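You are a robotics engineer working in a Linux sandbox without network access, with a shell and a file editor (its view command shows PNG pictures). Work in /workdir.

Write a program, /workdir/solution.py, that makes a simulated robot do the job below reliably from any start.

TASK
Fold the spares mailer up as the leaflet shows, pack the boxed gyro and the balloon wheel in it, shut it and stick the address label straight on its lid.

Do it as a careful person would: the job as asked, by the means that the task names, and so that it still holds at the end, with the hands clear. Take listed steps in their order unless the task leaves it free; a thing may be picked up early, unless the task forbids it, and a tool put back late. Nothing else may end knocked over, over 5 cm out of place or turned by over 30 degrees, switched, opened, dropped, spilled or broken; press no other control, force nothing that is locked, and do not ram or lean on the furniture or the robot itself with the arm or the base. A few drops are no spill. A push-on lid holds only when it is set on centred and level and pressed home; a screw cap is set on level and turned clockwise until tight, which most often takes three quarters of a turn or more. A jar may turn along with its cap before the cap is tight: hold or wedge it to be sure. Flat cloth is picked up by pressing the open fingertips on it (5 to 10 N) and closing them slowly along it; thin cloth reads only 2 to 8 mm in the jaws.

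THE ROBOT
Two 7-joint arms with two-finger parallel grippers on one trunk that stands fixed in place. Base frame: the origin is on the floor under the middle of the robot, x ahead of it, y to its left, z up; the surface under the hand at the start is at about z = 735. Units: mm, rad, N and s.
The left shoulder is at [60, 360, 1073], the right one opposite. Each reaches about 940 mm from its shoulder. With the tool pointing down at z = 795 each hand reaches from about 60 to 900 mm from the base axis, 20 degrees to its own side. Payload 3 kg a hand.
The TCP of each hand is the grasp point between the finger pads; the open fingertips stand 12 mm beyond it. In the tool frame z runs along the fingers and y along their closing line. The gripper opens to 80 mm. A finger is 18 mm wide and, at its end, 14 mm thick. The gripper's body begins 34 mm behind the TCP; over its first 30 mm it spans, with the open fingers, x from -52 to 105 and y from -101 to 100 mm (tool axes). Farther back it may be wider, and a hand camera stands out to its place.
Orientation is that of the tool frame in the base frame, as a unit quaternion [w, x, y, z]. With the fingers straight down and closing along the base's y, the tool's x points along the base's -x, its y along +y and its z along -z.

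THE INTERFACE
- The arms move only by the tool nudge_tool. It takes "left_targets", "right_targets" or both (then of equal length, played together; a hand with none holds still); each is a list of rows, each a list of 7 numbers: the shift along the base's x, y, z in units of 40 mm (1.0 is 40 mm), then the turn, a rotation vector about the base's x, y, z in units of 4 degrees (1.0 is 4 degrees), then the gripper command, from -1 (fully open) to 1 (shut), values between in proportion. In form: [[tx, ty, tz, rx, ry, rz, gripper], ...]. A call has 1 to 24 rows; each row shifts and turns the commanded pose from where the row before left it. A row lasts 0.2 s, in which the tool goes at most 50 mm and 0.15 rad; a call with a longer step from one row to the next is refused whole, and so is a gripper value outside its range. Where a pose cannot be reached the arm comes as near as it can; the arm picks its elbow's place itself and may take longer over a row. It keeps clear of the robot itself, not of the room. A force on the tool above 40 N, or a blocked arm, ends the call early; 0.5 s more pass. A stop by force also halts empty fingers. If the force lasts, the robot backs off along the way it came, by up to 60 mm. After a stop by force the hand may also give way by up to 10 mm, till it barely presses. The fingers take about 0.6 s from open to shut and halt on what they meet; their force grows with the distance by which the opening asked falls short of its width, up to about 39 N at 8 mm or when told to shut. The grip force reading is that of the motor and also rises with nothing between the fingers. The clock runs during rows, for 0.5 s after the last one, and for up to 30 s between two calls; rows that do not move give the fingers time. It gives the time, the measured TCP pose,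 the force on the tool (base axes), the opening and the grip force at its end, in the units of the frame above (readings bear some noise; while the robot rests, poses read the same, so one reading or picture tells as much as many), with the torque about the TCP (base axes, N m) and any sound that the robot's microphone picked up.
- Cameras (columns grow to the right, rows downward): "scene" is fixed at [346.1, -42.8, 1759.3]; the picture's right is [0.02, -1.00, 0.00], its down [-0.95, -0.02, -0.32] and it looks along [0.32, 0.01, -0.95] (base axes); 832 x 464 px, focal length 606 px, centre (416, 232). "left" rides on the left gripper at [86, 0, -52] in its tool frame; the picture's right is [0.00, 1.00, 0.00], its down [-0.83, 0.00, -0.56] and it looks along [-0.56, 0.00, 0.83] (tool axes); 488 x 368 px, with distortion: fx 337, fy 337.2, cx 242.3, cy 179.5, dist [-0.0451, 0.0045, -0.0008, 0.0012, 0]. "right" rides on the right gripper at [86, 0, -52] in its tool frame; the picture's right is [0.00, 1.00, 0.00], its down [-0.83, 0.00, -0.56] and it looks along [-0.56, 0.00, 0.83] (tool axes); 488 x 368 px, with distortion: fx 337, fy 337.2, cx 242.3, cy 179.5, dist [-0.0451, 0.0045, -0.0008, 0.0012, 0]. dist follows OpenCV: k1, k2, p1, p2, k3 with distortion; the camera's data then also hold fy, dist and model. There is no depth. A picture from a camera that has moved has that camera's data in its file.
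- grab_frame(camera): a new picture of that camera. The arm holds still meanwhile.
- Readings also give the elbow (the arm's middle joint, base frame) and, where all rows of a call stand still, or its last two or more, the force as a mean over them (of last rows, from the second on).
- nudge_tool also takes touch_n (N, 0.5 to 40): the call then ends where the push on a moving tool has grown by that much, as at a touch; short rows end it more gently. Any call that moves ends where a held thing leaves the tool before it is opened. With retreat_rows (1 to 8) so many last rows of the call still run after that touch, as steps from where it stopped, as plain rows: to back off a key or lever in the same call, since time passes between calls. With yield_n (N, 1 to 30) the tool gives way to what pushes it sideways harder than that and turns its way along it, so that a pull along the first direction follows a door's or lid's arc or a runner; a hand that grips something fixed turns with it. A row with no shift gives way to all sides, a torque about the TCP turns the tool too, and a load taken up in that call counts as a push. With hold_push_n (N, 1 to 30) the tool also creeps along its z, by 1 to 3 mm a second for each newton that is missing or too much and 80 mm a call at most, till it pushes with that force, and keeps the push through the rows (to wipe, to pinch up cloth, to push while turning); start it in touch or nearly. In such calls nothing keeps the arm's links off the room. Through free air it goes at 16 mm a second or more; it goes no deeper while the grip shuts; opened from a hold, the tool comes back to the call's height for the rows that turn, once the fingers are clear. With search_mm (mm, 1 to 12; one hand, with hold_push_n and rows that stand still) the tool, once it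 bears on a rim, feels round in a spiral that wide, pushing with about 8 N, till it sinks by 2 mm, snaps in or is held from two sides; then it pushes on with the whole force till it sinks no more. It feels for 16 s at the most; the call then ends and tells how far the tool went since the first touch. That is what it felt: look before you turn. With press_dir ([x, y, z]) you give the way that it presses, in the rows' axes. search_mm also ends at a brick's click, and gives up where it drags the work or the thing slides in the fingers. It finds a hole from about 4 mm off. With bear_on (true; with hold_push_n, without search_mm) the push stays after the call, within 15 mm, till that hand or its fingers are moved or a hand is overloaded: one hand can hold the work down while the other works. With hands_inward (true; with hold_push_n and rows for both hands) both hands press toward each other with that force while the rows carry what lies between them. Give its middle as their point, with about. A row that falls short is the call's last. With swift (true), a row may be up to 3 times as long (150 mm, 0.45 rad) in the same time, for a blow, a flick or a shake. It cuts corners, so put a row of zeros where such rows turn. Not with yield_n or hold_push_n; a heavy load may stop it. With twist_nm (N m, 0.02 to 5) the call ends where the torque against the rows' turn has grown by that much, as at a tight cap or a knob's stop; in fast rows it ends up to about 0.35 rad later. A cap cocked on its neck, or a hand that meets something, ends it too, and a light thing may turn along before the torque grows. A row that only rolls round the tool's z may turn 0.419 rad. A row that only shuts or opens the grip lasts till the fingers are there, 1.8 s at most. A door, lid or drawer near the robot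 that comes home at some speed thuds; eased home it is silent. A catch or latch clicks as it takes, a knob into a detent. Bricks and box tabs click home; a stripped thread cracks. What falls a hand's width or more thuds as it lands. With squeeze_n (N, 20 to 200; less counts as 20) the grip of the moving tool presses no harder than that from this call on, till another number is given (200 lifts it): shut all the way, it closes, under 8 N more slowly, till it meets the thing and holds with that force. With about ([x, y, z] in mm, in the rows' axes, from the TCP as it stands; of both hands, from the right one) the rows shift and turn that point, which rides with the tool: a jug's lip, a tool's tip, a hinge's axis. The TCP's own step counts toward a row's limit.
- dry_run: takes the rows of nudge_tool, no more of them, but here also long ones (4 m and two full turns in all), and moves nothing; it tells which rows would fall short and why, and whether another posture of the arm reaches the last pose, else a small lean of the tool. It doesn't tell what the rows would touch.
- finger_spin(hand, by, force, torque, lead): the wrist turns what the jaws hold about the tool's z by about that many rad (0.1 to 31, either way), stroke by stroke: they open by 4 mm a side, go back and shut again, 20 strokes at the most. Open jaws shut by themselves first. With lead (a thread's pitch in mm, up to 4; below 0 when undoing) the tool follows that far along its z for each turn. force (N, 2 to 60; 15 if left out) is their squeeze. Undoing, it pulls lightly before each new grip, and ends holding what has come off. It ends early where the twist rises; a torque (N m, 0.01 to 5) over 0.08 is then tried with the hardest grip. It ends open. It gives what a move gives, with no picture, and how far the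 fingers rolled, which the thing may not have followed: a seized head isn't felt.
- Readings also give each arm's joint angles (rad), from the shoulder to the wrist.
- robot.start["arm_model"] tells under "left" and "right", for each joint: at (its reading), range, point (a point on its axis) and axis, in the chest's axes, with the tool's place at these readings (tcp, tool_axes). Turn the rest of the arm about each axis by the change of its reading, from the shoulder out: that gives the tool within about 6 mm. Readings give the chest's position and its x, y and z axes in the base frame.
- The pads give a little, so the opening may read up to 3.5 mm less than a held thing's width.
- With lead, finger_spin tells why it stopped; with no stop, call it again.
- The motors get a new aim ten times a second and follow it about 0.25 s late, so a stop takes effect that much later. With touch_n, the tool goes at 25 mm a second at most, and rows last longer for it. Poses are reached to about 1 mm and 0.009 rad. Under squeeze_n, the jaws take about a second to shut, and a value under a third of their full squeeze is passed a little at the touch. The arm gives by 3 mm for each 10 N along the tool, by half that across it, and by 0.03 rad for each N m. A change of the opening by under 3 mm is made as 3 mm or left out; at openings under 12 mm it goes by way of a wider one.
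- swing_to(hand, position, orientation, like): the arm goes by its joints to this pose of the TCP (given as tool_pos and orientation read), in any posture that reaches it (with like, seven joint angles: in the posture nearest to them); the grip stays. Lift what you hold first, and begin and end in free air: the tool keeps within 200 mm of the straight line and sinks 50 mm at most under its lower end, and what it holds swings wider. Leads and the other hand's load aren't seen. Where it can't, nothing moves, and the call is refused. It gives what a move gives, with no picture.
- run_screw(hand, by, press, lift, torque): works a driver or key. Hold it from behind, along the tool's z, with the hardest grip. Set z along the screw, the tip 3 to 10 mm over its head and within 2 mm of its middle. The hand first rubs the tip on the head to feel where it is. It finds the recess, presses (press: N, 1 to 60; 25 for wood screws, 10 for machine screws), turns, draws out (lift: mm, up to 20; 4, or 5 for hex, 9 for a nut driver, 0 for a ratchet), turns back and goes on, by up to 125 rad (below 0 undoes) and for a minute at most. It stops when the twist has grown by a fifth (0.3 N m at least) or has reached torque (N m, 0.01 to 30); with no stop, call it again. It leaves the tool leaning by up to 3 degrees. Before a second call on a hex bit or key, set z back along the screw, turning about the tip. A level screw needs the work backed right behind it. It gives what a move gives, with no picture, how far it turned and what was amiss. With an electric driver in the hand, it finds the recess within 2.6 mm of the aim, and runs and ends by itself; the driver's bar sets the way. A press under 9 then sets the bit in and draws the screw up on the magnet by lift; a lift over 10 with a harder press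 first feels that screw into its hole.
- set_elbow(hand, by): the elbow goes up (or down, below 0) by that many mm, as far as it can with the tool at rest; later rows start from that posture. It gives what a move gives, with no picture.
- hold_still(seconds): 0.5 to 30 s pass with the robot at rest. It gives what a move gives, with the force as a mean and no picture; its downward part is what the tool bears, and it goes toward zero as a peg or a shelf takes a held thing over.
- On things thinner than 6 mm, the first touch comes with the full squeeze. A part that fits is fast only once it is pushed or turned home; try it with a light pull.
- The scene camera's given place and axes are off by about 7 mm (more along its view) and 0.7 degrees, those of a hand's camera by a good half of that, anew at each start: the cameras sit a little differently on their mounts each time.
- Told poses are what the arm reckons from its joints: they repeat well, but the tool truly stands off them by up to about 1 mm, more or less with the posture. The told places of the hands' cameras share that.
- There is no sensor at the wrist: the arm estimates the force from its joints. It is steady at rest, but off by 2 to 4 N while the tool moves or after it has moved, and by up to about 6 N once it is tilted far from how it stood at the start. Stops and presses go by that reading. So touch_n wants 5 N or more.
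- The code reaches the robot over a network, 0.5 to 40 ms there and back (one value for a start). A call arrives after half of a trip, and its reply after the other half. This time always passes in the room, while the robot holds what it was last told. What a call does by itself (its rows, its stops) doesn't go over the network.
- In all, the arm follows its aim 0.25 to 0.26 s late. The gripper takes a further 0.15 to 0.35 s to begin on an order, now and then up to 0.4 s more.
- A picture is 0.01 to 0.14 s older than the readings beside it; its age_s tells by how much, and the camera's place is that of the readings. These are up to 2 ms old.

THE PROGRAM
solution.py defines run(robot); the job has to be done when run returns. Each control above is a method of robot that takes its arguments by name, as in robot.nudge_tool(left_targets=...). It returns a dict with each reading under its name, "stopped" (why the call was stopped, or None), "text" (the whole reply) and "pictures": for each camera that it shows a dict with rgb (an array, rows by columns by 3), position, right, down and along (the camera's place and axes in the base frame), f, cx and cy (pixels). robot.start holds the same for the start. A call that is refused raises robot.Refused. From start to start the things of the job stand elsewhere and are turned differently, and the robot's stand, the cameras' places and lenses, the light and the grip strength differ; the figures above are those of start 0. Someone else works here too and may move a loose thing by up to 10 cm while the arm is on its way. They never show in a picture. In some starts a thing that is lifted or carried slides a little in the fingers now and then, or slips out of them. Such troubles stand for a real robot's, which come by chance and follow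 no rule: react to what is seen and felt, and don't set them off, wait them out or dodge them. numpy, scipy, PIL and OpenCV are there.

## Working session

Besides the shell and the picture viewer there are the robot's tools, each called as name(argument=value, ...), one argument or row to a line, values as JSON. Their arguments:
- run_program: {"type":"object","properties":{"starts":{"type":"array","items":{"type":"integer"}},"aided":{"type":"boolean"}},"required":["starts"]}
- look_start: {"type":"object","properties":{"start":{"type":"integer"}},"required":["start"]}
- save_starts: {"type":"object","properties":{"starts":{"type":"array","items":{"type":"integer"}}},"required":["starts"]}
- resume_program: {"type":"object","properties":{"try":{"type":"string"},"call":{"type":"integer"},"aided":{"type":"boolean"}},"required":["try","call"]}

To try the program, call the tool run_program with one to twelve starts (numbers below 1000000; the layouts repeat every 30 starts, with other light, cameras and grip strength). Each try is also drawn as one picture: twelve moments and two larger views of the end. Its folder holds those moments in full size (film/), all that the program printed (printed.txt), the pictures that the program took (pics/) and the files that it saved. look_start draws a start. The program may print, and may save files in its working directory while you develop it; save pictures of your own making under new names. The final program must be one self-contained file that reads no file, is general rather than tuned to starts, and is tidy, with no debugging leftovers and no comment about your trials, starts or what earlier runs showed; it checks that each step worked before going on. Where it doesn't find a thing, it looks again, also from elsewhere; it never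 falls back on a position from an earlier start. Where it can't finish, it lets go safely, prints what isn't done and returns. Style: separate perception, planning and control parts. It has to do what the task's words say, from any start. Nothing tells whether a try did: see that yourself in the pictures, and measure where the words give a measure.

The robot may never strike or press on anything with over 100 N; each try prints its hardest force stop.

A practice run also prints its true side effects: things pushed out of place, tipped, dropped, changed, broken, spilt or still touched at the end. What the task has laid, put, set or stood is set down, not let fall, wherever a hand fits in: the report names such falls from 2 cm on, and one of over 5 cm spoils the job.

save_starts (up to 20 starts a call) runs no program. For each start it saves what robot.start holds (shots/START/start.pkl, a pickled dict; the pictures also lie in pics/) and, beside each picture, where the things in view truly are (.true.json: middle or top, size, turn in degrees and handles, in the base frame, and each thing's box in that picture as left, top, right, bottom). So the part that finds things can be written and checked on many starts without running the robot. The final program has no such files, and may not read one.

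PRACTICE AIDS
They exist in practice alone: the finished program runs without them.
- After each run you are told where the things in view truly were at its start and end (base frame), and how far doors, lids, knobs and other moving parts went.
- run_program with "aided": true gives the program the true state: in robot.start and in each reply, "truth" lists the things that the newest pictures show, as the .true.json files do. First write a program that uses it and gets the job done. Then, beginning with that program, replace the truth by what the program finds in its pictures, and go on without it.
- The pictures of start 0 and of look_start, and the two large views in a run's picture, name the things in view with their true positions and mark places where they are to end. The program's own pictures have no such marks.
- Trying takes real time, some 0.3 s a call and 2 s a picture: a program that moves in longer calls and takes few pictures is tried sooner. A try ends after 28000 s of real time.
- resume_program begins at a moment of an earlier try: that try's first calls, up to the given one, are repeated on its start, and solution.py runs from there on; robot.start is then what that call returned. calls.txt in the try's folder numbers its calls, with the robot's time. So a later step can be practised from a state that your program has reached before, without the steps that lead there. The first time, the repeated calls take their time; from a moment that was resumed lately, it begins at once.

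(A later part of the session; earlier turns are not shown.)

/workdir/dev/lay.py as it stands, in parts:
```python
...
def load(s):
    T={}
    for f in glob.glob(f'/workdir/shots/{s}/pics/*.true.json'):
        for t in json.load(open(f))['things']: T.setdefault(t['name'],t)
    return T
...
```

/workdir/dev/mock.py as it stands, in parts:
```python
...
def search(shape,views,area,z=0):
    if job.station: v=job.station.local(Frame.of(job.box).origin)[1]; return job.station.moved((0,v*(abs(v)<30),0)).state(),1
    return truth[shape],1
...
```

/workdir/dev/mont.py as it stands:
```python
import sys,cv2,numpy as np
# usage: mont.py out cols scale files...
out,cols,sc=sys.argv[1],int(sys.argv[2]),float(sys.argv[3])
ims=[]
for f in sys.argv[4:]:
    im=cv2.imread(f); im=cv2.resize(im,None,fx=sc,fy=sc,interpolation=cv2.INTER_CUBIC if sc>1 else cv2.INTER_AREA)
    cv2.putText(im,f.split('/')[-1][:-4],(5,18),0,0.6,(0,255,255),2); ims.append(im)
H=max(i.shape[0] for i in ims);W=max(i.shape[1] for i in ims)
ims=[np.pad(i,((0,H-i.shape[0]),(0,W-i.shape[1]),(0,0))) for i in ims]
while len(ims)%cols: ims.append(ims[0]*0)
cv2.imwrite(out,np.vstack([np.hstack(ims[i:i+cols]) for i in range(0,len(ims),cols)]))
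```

View /workdir/runs/063_start22/film.png

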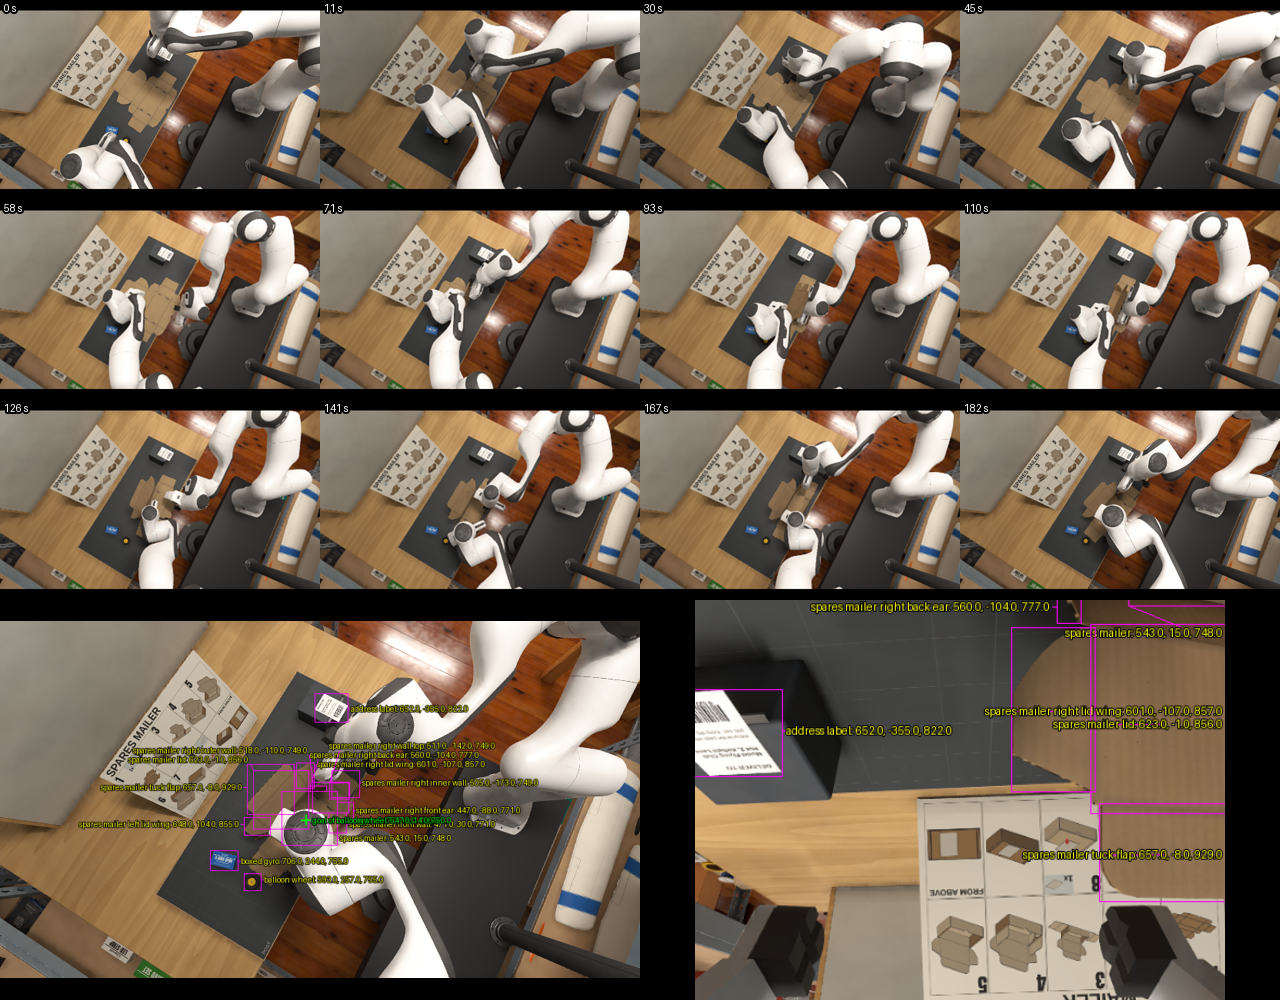

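```bash
cd /workdir; cat > dev/t22.py <<'E'
import sys,pickle,numpy as np,re
from scipy.spatial.transform import Rotation
np.set_printoptions(precision=1,suppress=True,linewidth=200)
run,h,a,b=sys.argv[1],sys.argv[2],int(sys.argv[3]),int(sys.argv[4])
D=pickle.load(open(f'runs/{run}/dev.pkl','rb')); L={int(l.split()[0]):l for l in open(f'runs/{run}/log.txt') if l[0].isdigit()}
s=1 if h=='left' else -1
for c in D['calls']:
    if a<=c['n']<=b:
        m=re.search(r'(-?\d+),(-?\d+),(\d+) y(\S+)',L[c['n']]); o=np.array([float(m.group(1)),float(m.group(2)),748.5])
        w,x,y,z=c[h+'_orientation']; R=Rotation.from_quat([x,y,z,w]).as_matrix(); p=np.array(c[h+'_tool_pos'])-o; g=c[h+'_gripper_width']
        f=lambda t:(p+R@np.array([t[0],s*t[1],t[2]]))*[1,s,1]
        print(c['n'],'tcp',f((0,0,0)),'out %.1f'%np.degrees(np.arcsin(-s*R[1,2])),'pad',f((0,-g/2,12)),'palm',f((0,-13,-34)),'g',g,'F',np.array(c[h+'_wrist_force']),'M',np.array(c[h+'_moment'])*1000,L[c['n']].split('t0')[-1].split('|')[0])
E
python3 dev/t22.py 063_start0 left 172 184; python3 dev/t22.py 063_start0 right 119 127
```

```text
172 tcp [ 1.2 82.8 57.9] out 24.8 pad [ 1.3 52.6 58.6] palm [ 1.5 85.3 94.2] g 55.4 F [0.9 0.4 3.7] M [ 110.  -70. -190.]  Li=18 Lo=90 Lt=75  
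173 tcp [ 0.9 87.1 32.3] out 8.1 pad [ 0.8 70.1 22.6] palm [ 1.2 79.  67.8] g 31.0 F [-0.7 -0.8  2.7] M [ 180. -100. -190.]  Li=50 Lt=98  
174 tcp [ 1.6 87.  32.4] out 8.0 pad [ 1.5 70.  22.7] palm [ 1.9 78.9 67.9] g 31.0 F [-2.2 -0.2  2.5] M [ 190. -100. -210.]    
175 tcp [ 2.2 86.5 33.5] out 8.3 pad [ 2.2 69.4 23.9] palm [ 2.2 78.5 69. ] g 31.0 F [-0.1 -2.9  1. ] M [  90.   50. -150.]    
176 tcp [ 3.6 89.8 36.5] out -0.1 pad [ 3.6 78.7 24.5] palm [ 3.6 76.7 70.5] g 22.3 F [-0.5 -1.3  2.6] M [ 100. -130.  -30.]  LBe=92 LFe=92 Li=62  
177 tcp [ 3.5 89.8 36.5] out -0.0 pad [ 3.5 78.7 24.5] palm [ 3.5 76.8 70.5] g 22.3 F [ 0.2 -0.9  2. ] M [  80. -110.  -40.]    
178 tcp [ 3.4 90.1 36.3] out -0.0 pad [ 3.4 78.9 24.3] palm [ 3.3 77.1 70.3] g 22.3 F [ 0.  -2.7  3.3] M [ 120. -180.  -10.]    
179 tcp [ 4.1 96.2 38.9] out 0.1 pad [ 4.1 91.7 26.9] palm [ 4.1 83.3 72.9] g 9.0 F [ 1.5 -1.   5.6] M [ 20.  30. -40.]  LBe=90 LFe=90 Li=111 Lt=69  
180 tcp [ 2.9 99.2 32.3] out 14.9 pad [ 2.9 78.5 25.4] palm [ 2.8 95.4 68.5] g 36.4 F [ 0.5 -1.4 -0.1] M [100.  40. -90.]  Li=86 Lo=88 Lt=73  
181 tcp [  3.9 101.5  28. ] out -5.4 pad [ 3.8 84.  14.3] palm [ 3.7 85.4 60.6] g 37.4 F [ -2.1 -12.5  10.1] M [-270.  -70. -130.]  Li=94 Lt=76 Rt=88  
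182 tcp [  3.6 103.4  30.1] out -12.9 pad [ 3.6 87.8 14.2] palm [ 3.2 83.2 60.4] g 37.4 F [ -1.3 -14.5   9.6] M [-390.  -10.  -30.]  Li=104 Lt=70  
183 tcp [  4.2 101.4  26.8] out -0.5 pad [ 4.3 83.5 14.7] palm [ 3.6 88.1 60.7] g 36.0 F [-9.  -3.5 23.7] M [ 120. -390.  -60.]    
184 tcp [  2.9  95.5 100.9] out -0.0 pad [ 2.7 65.5 88.9] palm [  3.   82.5 134.9] g 60.1 F [-1.3  0.2  1.6] M [ 100. -220.  -20.]    
119 tcp [ 3.3 79.7 58.4] out 25.3 pad [ 3.2 49.5 59.4] palm [ 3.2 82.5 94.7] g 55.4 F [ 0.8 -0.9  2.5] M [-170.  -80.   40.]  Ri=82 Ro=90 Rt=16  
120 tcp [ 2.5 85.8 33.5] out 8.0 pad [ 2.5 68.4 23.8] palm [ 2.4 77.7 69. ] g 31.7 F [-1.3 -1.9  2.3] M [ 40. -60. 110.]  Ri=134 Rt=13  
121 tcp [ 3.  87.4 34.5] out 0.3 pad [ 2.9 75.8 22.6] palm [ 2.9 74.6 68.6] g 23.0 F [-0.9  1.3  0.9] M [ 70. 160. 120.]  RBe=90 RFe=90 Ri=136 Rt=21  
122 tcp [ 2.7 94.3 34.6] out 0.2 pad [ 2.7 89.4 22.6] palm [ 2.6 81.4 68.7] g 9.7 F [-0.1 -3.8  0.2] M [-140.   80.  190.]  Ri=126 Rt=50  
123 tcp [ 3.5 96.8 31.4] out 15.3 pad [ 3.4 75.9 24.7] palm [ 3.5 93.2 67.6] g 36.7 F [-1.   1.6  1.2] M [-160.   20.   80.]  Ri=121 Rt=34  
124 tcp [  3.9 106.6  28.6] out -5.7 pad [ 3.8 89.2 14.8] palm [ 3.7 90.3 61.1] g 37.4 F [-1.6  8.  14.4] M [210. -20.  10.]  Ri=107 Rt=70  
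125 tcp [  3.3 106.3  29.1] out -12.7 pad [ 3.2 90.5 13.2] palm [ 3.2 86.1 59.4] g 37.8 F [-1.1 13.9 10.4] M [190.  90. -80.]  Ri=101 Rt=79  
126 tcp [  4.  101.6  25.3] out -0.6 pad [ 4.  83.5 13.1] palm [ 3.6 88.3 59.2] g 36.4 F [-5.3  5.6 25.3] M [ -60. -150.  310.]  Ri=91 Rt=90  
127 tcp [  4.3  92.5 100.8] out 0.3 pad [ 4.  62.2 89. ] palm [  4.3  79.7 134.9] g 60.5 F [ 0.2 -0.5  0.2] M [-160.  100.  140.]    
```

```bash
cd /workdir; grep -h 'lock_side_wall' runs/061_start*/log.txt runs/062_start0/log.txt | grep 'i=\|t=\|STOP' | cut -c1-170; ls runs/063_start0/pics | head -80 | tr '\n' ' '
```

```text
104 t201 lock_side_wall:5 r 531,97,748 y0 t0 Ri=21 Ro=10 Rt=41  | l[1,3,12] w3 r[-2,-3,2] w0 s66  
105 t203 lock_side_wall:5 r 531,97,749 y0 t0 Ri=13 Ro=58 Rt=29  | l[1,2,13] w3 r[0,-1,-2] w0 s66  
107 t208 lock_side_wall:5 r 531,97,748 y0 t0 Ri=28 Ro=90 Rt=65  | l[-1,2,13] w2 r[0,-1,2] w55 s67  
108 t210 lock_side_wall:5 r 531,96,748 y0 t0 RBe=91 RFe=92 Ri=76 Ro=88 Rt=74  | l[-1,3,13] w2 r[-1,2,1] w32 s61  
109 t212 lock_side_wall:5 r 531,96,748 y0 t0 RBe=90 RFe=90 Ri=91  | l[0,2,13] w2 r[0,0,-1] w22 s57  
110 t213 lock_side_wall:5 r 531,96,748 y0 t0 Ri=107 Ro=90  | l[0,2,12] w2 r[2,0,-1] w9 s57  
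112 t220 lock_side_wall:6 r 531,96,748 y0 t0 Ri=97 Rt=83  | l[2,0,11] w2 r[-1,4,11] w37 s55  
114 t224 lock_side_wall:6 r 530,93,748 y-1 t0 Ri=89 Rt=91  | l[3,-6,10] w2 r[-4,1,23] w36 s57  
155 t305 lock_side_wall:5 l 533,50,748 y0 t0 Li=50 Lo=11 Lt=16  | l[-1,3,-1] w0 s70 r[-4,-6,11] w3  
156 t307 lock_side_wall:5 l 533,50,748 y0 t0 Li=35 Lo=60 Lt=10  | l[0,1,-2] w0 s69 r[-3,-4,11] w3  
157 t310 lock_side_wall:5 l 533,50,748 y0 t0 Li=38 Lo=71  | l[1,0,-1] w80 s70 r[-4,-5,12] w3  
158 t312 lock_side_wall:5 l 533,50,748 y0 t0 Li=83 Lo=90 Lt=16  | l[0,0,-1] w55 s70 r[-3,-3,11] w3  
159 t315 lock_side_wall:5 l 533,51,748 y0 t0 LBe=92 LFe=92 Li=134 Lt=12  | l[0,0,-1] w32 s61 r[-2,-2,11] w3  
160 t316 lock_side_wall:5 l 534,52,749 y0 t0 LBe=90 LFe=90 Li=129 Lt=29  | l[0,-1,-1] w22 s57 r[-2,0,1] w3  STOP stopped in row 3 (left hand): the held thing left the too
163 t320 lock_side_wall:5 l 532,52,748 y0 t0 Li=125 Lt=54  | l[0,3,-2] w9 s57 r[1,-1,9] w3  
164 t322 lock_side_wall:6 l 532,52,748 y0 t0 Li=120 Lt=37  | l[0,-2,-3] w36 s64 r[0,-1,10] w3  
165 t327 lock_side_wall:6 l 532,52,748 y0 t0 Li=109 Lt=69  | l[-2,-7,16] w37 s54 r[1,1,9] w3  
166 t329 lock_side_wall:6 l 531,54,748 y0 t0 Li=100 Lt=80  | l[-1,-13,9] w37 s53 r[2,6,7] w3  
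167 t331 lock_side_wall:6 l 531,54,748 y0 t0 Li=90 Lt=90  | l[-4,-8,25] w36 s56 r[3,6,7] w3  
110 t211 lock_side_wall:5 r 527,-6,748 y1 t0 Ri=18 Ro=11 Rt=43  | l[-2,4,11] w3 r[0,-1,-1] w0 s75  
111 t213 lock_side_wall:5 r 527,-7,748 y1 t0 Ri=12 Ro=58 Rt=32  | l[0,2,5] w3 r[0,-1,-1] w0 s75  
113 t218 lock_side_wall:5 r 527,-7,748 y1 t0 Ri=16 Ro=90 Rt=77  | l[0,1,7] w3 r[-1,-1,1] w55 s75  
114 t220 lock_side_wall:5 r 527,-6,749 y1 t0 Ri=48 Rt=99  | l[0,-1,-1] w3 r[-1,2,0] w31 s67  STOP stopped in row 6 (right hand): the held thing left the tool; the command
117 t224 lock_side_wall:5 r 529,-9,749 y1 t0 RBe=90 RFe=90 Ri=63  | l[1,-1,-1] w3 r[0,3,-1] w22 s63  STOP stopped in row 3 (right hand): the held thing left the tool; the
120 t227 lock_side_wall:5 r 528,-9,748 y1 t0 B=88 Ri=107 Rt=73  | l[2,-2,5] w3 r[0,0,5] w9 s63  
121 t229 lock_side_wall:6 r 528,-9,748 y1 t0 Ri=100 Rt=80  | l[0,0,9] w3 r[1,0,-1] w36 s69  
122 t235 lock_side_wall:6 r 528,-9,748 y1 t0 Ri=90 Rt=90  | l[1,-1,6] w3 r[-2,7,12] w37 s60  
124 t238 lock_side_wall:6 r 527,-12,748 y1 t0 Ri=88  | l[3,-8,4] w3 r[-5,4,25] w36 s61  
165 t316 lock_side_wall:5 l 528,-54,748 y1 t0 Li=37 Lo=12 Lt=27  | l[-2,2,0] w0 s-20 r[0,-1,14] w3  
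166 t318 lock_side_wall:5 l 528,-54,748 y1 t0 Li=24 Lo=60 Lt=18  | l[-1,0,-1] w0 s-17 r[-1,-1,14] w3  
168 t323 lock_side_wall:5 l 528,-54,748 y1 t0 Li=37 Lo=90 Lt=57  | l[-1,1,2] w55 s-21 r[0,0,14] w3  
169 t325 lock_side_wall:5 l 528,-54,748 y1 t0 Li=49 Lt=99  | l[-1,1,4] w31 s-29 r[0,-1,15] w3  
170 t327 lock_side_wall:5 l 528,-54,749 y1 t0 LBe=90 LFe=90 Li=65 Lt=96  | l[-1,-1,-2] w21 s-24 r[0,0,14] w3  
171 t328 lock_side_wall:5 l 528,-53,748 y1 t0 Li=110 Lt=70  | l[-4,2,7] w9 s-24 r[1,2,13] w3  
172 t331 lock_side_wall:6 l 528,-53,748 y1 t0 Li=106  | l[0,0,-2] w36 s-19 r[0,1,14] w3  
174 t337 lock_side_wall:6 l 528,-52,748 y1 t0 Li=109  | l[-1,-4,-4] w36 s-33 r[-1,6,5] w3  STOP stopped in row 3 (right hand): the arm was blocked; the commanded pose is 
000_left.json 000_left.png 000_right.json 000_right.png 000_scene.json 000_scene.png 003_left.json 003_left.png 004_right.json 004_right.png 008_left.json 008_left.png 009_right.json 009_right.png 012_left.json 012_left.png 013_right.json 013_right.png 017_left.json 017_left.png 018_right.json 018_right.png 023_left.json 023_left.png 024_right.json 024_right.png 033_left.json 033_left.png 034_right.json 034_right.png 054_left.json 054_left.png 055_right.json 055_right.png 078_left.json 078_left.png 079_right.json 079_right.png 107_right.json 107_right.png 110_right.json 110_right.png 138_right.json 138_right.png 158_right.json 158_right.png 169_left.json 169_left.png 172_left.json 172_left.png 197_left.json 197_left.png 222_left.json 222_left.png 234_left.json 234_left.png 235_right.json 235_right.png 238_left.json 238_left.png 239_right.json 239_right.png 242_left.json 242_left.png 246_left.json 246_left.png 258_left.json 258_left.png 262_left.json 262_left.png 266_left.json 266_left.png 276_left.json 276_left.png 280_left.json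 280_left.png 281_right.json 281_right.png 305_right.json 305_right.png grep: runs/062_start0/log.txt: No such file or directory
```

```bash
cd /workdir; P=runs/063_start0/pics; python3 dev/mont.py tmp/m.png 3 1.15 $P/158_right.png $P/222_left.png $P/234_left.png $P/235_right.png $P/238_left.png $P/239_right.png
```

```text
(no output)
```

View /workdir/tmp/m.png

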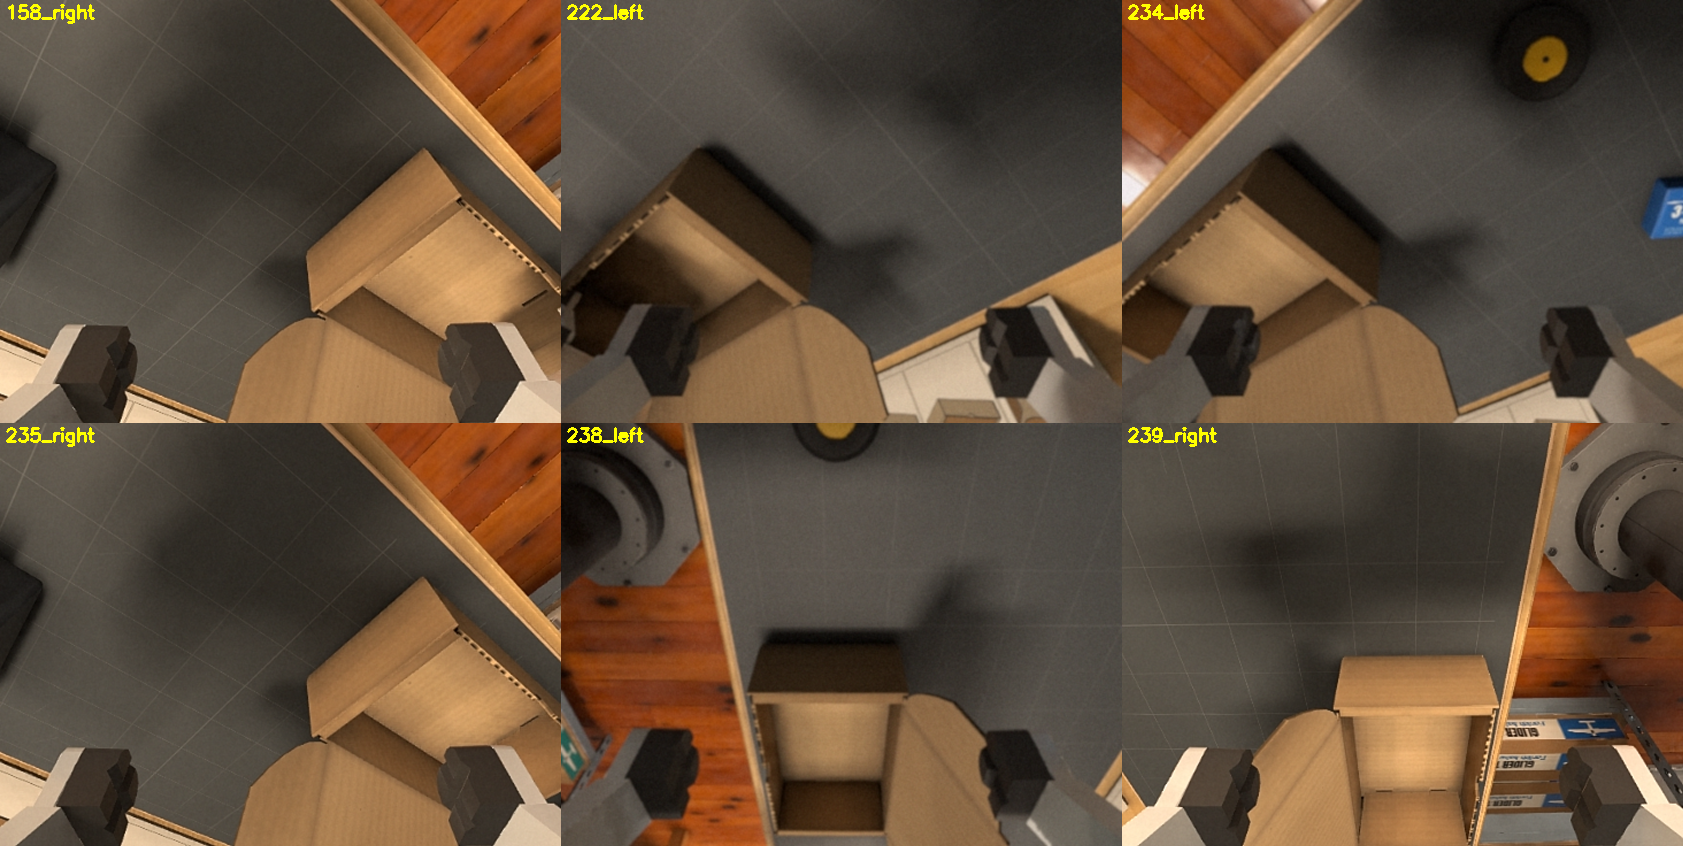

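```bash
cd /workdir; python3 - <<'E'
import cv2,numpy as np
P='runs/063_start0/pics/'
def crop(n,x0,y0,x1,y1,g=1):
    im=cv2.imread(P+n+'.png')[y0:y1,x0:x1]; im=(255*(im/255.)**g).astype(np.uint8); im=cv2.resize(im,(750,450),interpolation=cv2.INTER_CUBIC); cv2.putText(im,n,(5,20),0,.7,(0,255,255),2); return im
cv2.imwrite('tmp/m.png',np.vstack([np.hstack([crop('239_right',180,278,330,368),crop('238_left',150,278,300,368,.55)]),np.hstack([crop('235_right',363,215,488,290),crop('158_right',363,215,488,290)])]))
E
```

```text
(no output)
```

View /workdir/tmp/m.png

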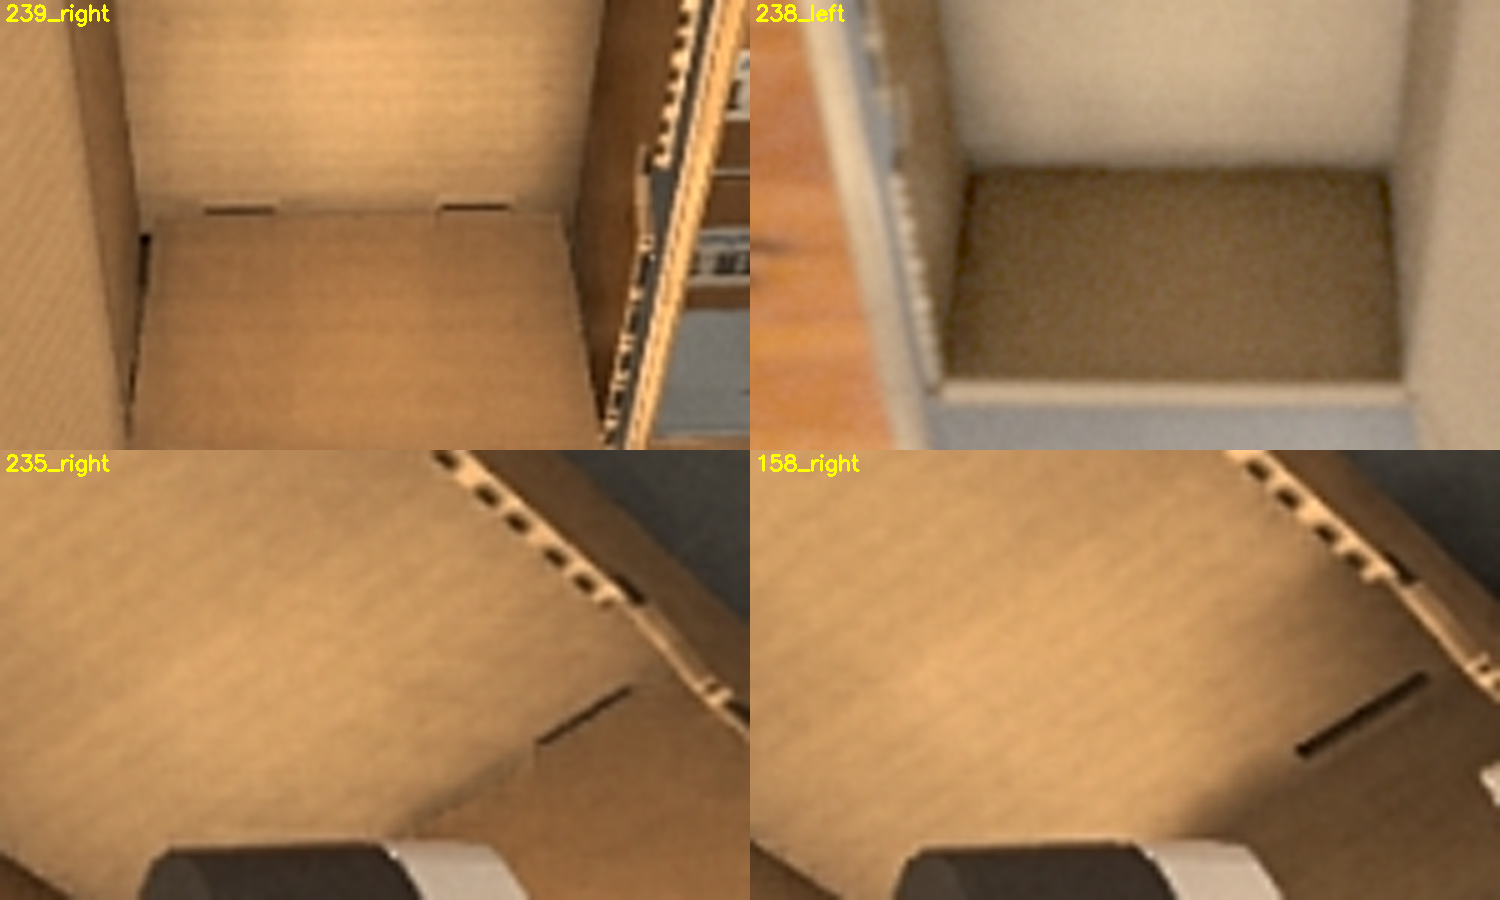

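```bash
cd /workdir; python3 dev/t22.py 061_start19 right 109 115 | cut -c1-190; python3 dev/t22.py 061_start19 left 163 168| cut -c1-190;  python3 dev/t22.py 061_start22 right 120 125| cut -c1-190; python3 dev/t22.py 061_start22 left 171 174| cut -c1-190; ls runs/06*/dev.pkl; python3 - <<'E'
import pickle
D=pickle.load(open('/workdir/runs/061_start19/dev.pkl','rb')); print(D.keys())
E
grep -h 'lock_side\|side_wall' runs/060_start*/log.txt | cut -c1-170 | head -40
```

```text
109 tcp [ 1.2 90.6 36.2] out 0.1 pad [ 1.3 79.6 24.2] palm [ 1.  77.7 70.2] g 22.0 F [-0.2  0.3 -0.8] M [ 30.  50. -80.]  RBe=90 RFe=90 Ri=91  
110 tcp [ 1.1 95.1 35.7] out 0.0 pad [ 1.2 90.6 23.7] palm [ 0.8 82.1 69.7] g 9.0 F [ 1.5 -0.3 -1. ] M [ 10. 190. -20.]  Ri=107 Ro=90  
111 tcp [ 1.  98.1 32. ] out 15.1 pad [ 1.  77.6 25.1] palm [ 0.8 94.4 68.2] g 36.0 F [-1.7  1.5  0.3] M [-360.   50. -220.]    
112 tcp [  1.2 108.3  27.4] out -5.4 pad [ 1.2 91.  13.7] palm [ 0.9 92.2 60. ] g 37.1 F [-1.   4.  10.8] M [400. -50.  30.]  Ri=97 Rt=83  
113 tcp [  1.  106.8  28.5] out -12.5 pad [ 0.9 91.1 12.7] palm [ 0.8 86.7 58.9] g 37.4 F [-1.5 12.2  6.4] M [320.   0. -70.]    
114 tcp [  1.4 102.   25.2] out -0.6 pad [ 1.4 84.1 13. ] palm [ 1.  88.7 59.1] g 36.0 F [-4.4  1.1 22.9] M [-100.  -50. -100.]  Ri=89 Rt=91  
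115 tcp [  1.7  95.  100.4] out 0.0 pad [ 1.7 65.  88.4] palm [  1.4  82.  134.4] g 60.0 F [ 1.4 -0.5 -2.3] M [-70. 300. -90.]    
163 tcp [ 2.5 94.7 35.3] out -0.1 pad [ 2.4 90.4 23.3] palm [ 2.6 81.6 69.3] g 8.6 F [ 0.2  3.  -2.2] M [110.  30.  10.]  Li=125 Lt=54  
164 tcp [ 2.4 97.1 32.4] out 15.1 pad [ 2.3 76.6 25.5] palm [ 2.3 93.4 68.6] g 35.9 F [-0.2 -2.3 -3.1] M [-190.  110.  -20.]  Li=120 Lt=37  
165 tcp [  2.6 107.1  28.9] out -5.5 pad [ 2.7 89.9 15.2] palm [ 2.3 90.9 61.5] g 36.8 F [-1.6 -7.  15.7] M [-460. -240.   90.]  Li=109 Lt=69  
166 tcp [  2.8 106.6  28.9] out -12.4 pad [ 2.7 91.1 13.2] palm [ 2.4 86.6 59.3] g 37.1 F [ -0.8 -13.1   8.8] M [-490. -180.   30.]  Li=100 Lt=80  
167 tcp [  3.2 101.9  25.4] out -0.6 pad [ 3.1 84.2 13.2] palm [ 2.7 88.6 59.3] g 35.6 F [-3.5 -7.7 25. ] M [-160.   40.  -80.]  Li=90 Lt=90  
168 tcp [  3.1  93.3 101. ] out 0.0 pad [ 3.  63.5 89. ] palm [  2.9  80.3 135. ] g 59.6 F [-0.1 -0.8 -2. ] M [ -50. -100.  -10.]    
120 tcp [ 1.6 94.5 38.2] out 0.1 pad [ 1.5 90.  26.2] palm [ 1.4 81.6 72.2] g 9.0 F [-0.3  0.5  4.7] M [ -60. -100.  110.]  B=88 Ri=107 Rt=73  
121 tcp [ 1.7 98.2 31.4] out 14.9 pad [ 1.3 77.8 24.4] palm [ 1.6 94.4 67.6] g 35.8 F [ 1.  -0.1 -0.7] M [ 80.  70. -20.]  Ri=100 Rt=80  
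122 tcp [  1.8 106.7  27.3] out -5.8 pad [ 1.4 89.5 13.5] palm [ 1.5 90.3 59.8] g 37.1 F [-1.9  6.7 12.1] M [ 420. -180.   40.]  Ri=90 Rt=90  
123 tcp [  1.7 105.6  27.9] out -13.1 pad [ 1.4 90.3 12. ] palm [ 1.3 85.2 58.1] g 37.1 F [-1.4 13.8 10.5] M [ 330. -140.  -50.]    
124 tcp [  1.8 101.4  25.5] out -0.6 pad [ 1.5 83.6 13.3] palm [ 1.3 88.1 59.4] g 35.8 F [-4.8  3.6 25. ] M [ 160. -290.  110.]  Ri=88  
125 tcp [  2.   94.6 100.7] out -0.1 pad [ 1.4 64.5 88.6] palm [  1.9  81.5 134.7] g 60.2 F [-0.1  0.8 -1.2] M [-140.  -50.  -20.]    
171 tcp [-2.5 95.2 38.3] out 0.2 pad [-2.4 90.7 26.3] palm [-2.4 82.3 72.4] g 9.0 F [-4.1  2.4  7. ] M [ 170.   20. -100.]  Li=110 Lt=70  
172 tcp [-2.9 99.8 31.7] out 15.3 pad [-2.7 79.4 24.8] palm [-2.9 96.2 67.9] g 35.8 F [-0.2 -0.3 -1.5] M [30. 80. 30.]  Li=106  
173 tcp [ -2.3 105.5  28.5] out -5.6 pad [-2.1 88.2 14.7] palm [-2.2 89.2 61.1] g 37.1 F [ -3.3 -12.5  12.5] M [-380. -130. -100.]    
174 tcp [ -2.2 105.7  29.5] out -7.2 pad [-2.  89.3 15.3] palm [-2.1 88.5 61.6] g 36.2 F [-0.8 -4.1 -3.9] M [  0. -80. -10.]  Li=109  
runs/060_start0/dev.pkl
runs/060_start19/dev.pkl
runs/060_start22/dev.pkl
runs/060_start3/dev.pkl
runs/061_start0/dev.pkl
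runs/061_start19/dev.pkl
runs/061_start22/dev.pkl
runs/061_start3/dev.pkl
runs/063_start0/dev.pkl
runs/063_start19/dev.pkl
runs/063_start22/dev.pkl
runs/063_start3/dev.pkl
dict_keys(['fits', 'states', 'calls'])
```

```bash
cd /workdir; P=runs/063_start0/pics; ls $P | tail -14 | tr '\n' ' '; python3 dev/mont.py tmp/m.png 3 1.0 $(ls $P/*.png | tail -6)
```

```text
276_left.json 276_left.png 280_left.json 280_left.png 281_right.json 281_right.png 305_right.json 305_right.png 316_left.json 316_left.png 319_left.json 319_left.png 322_left.json 322_left.png 
```

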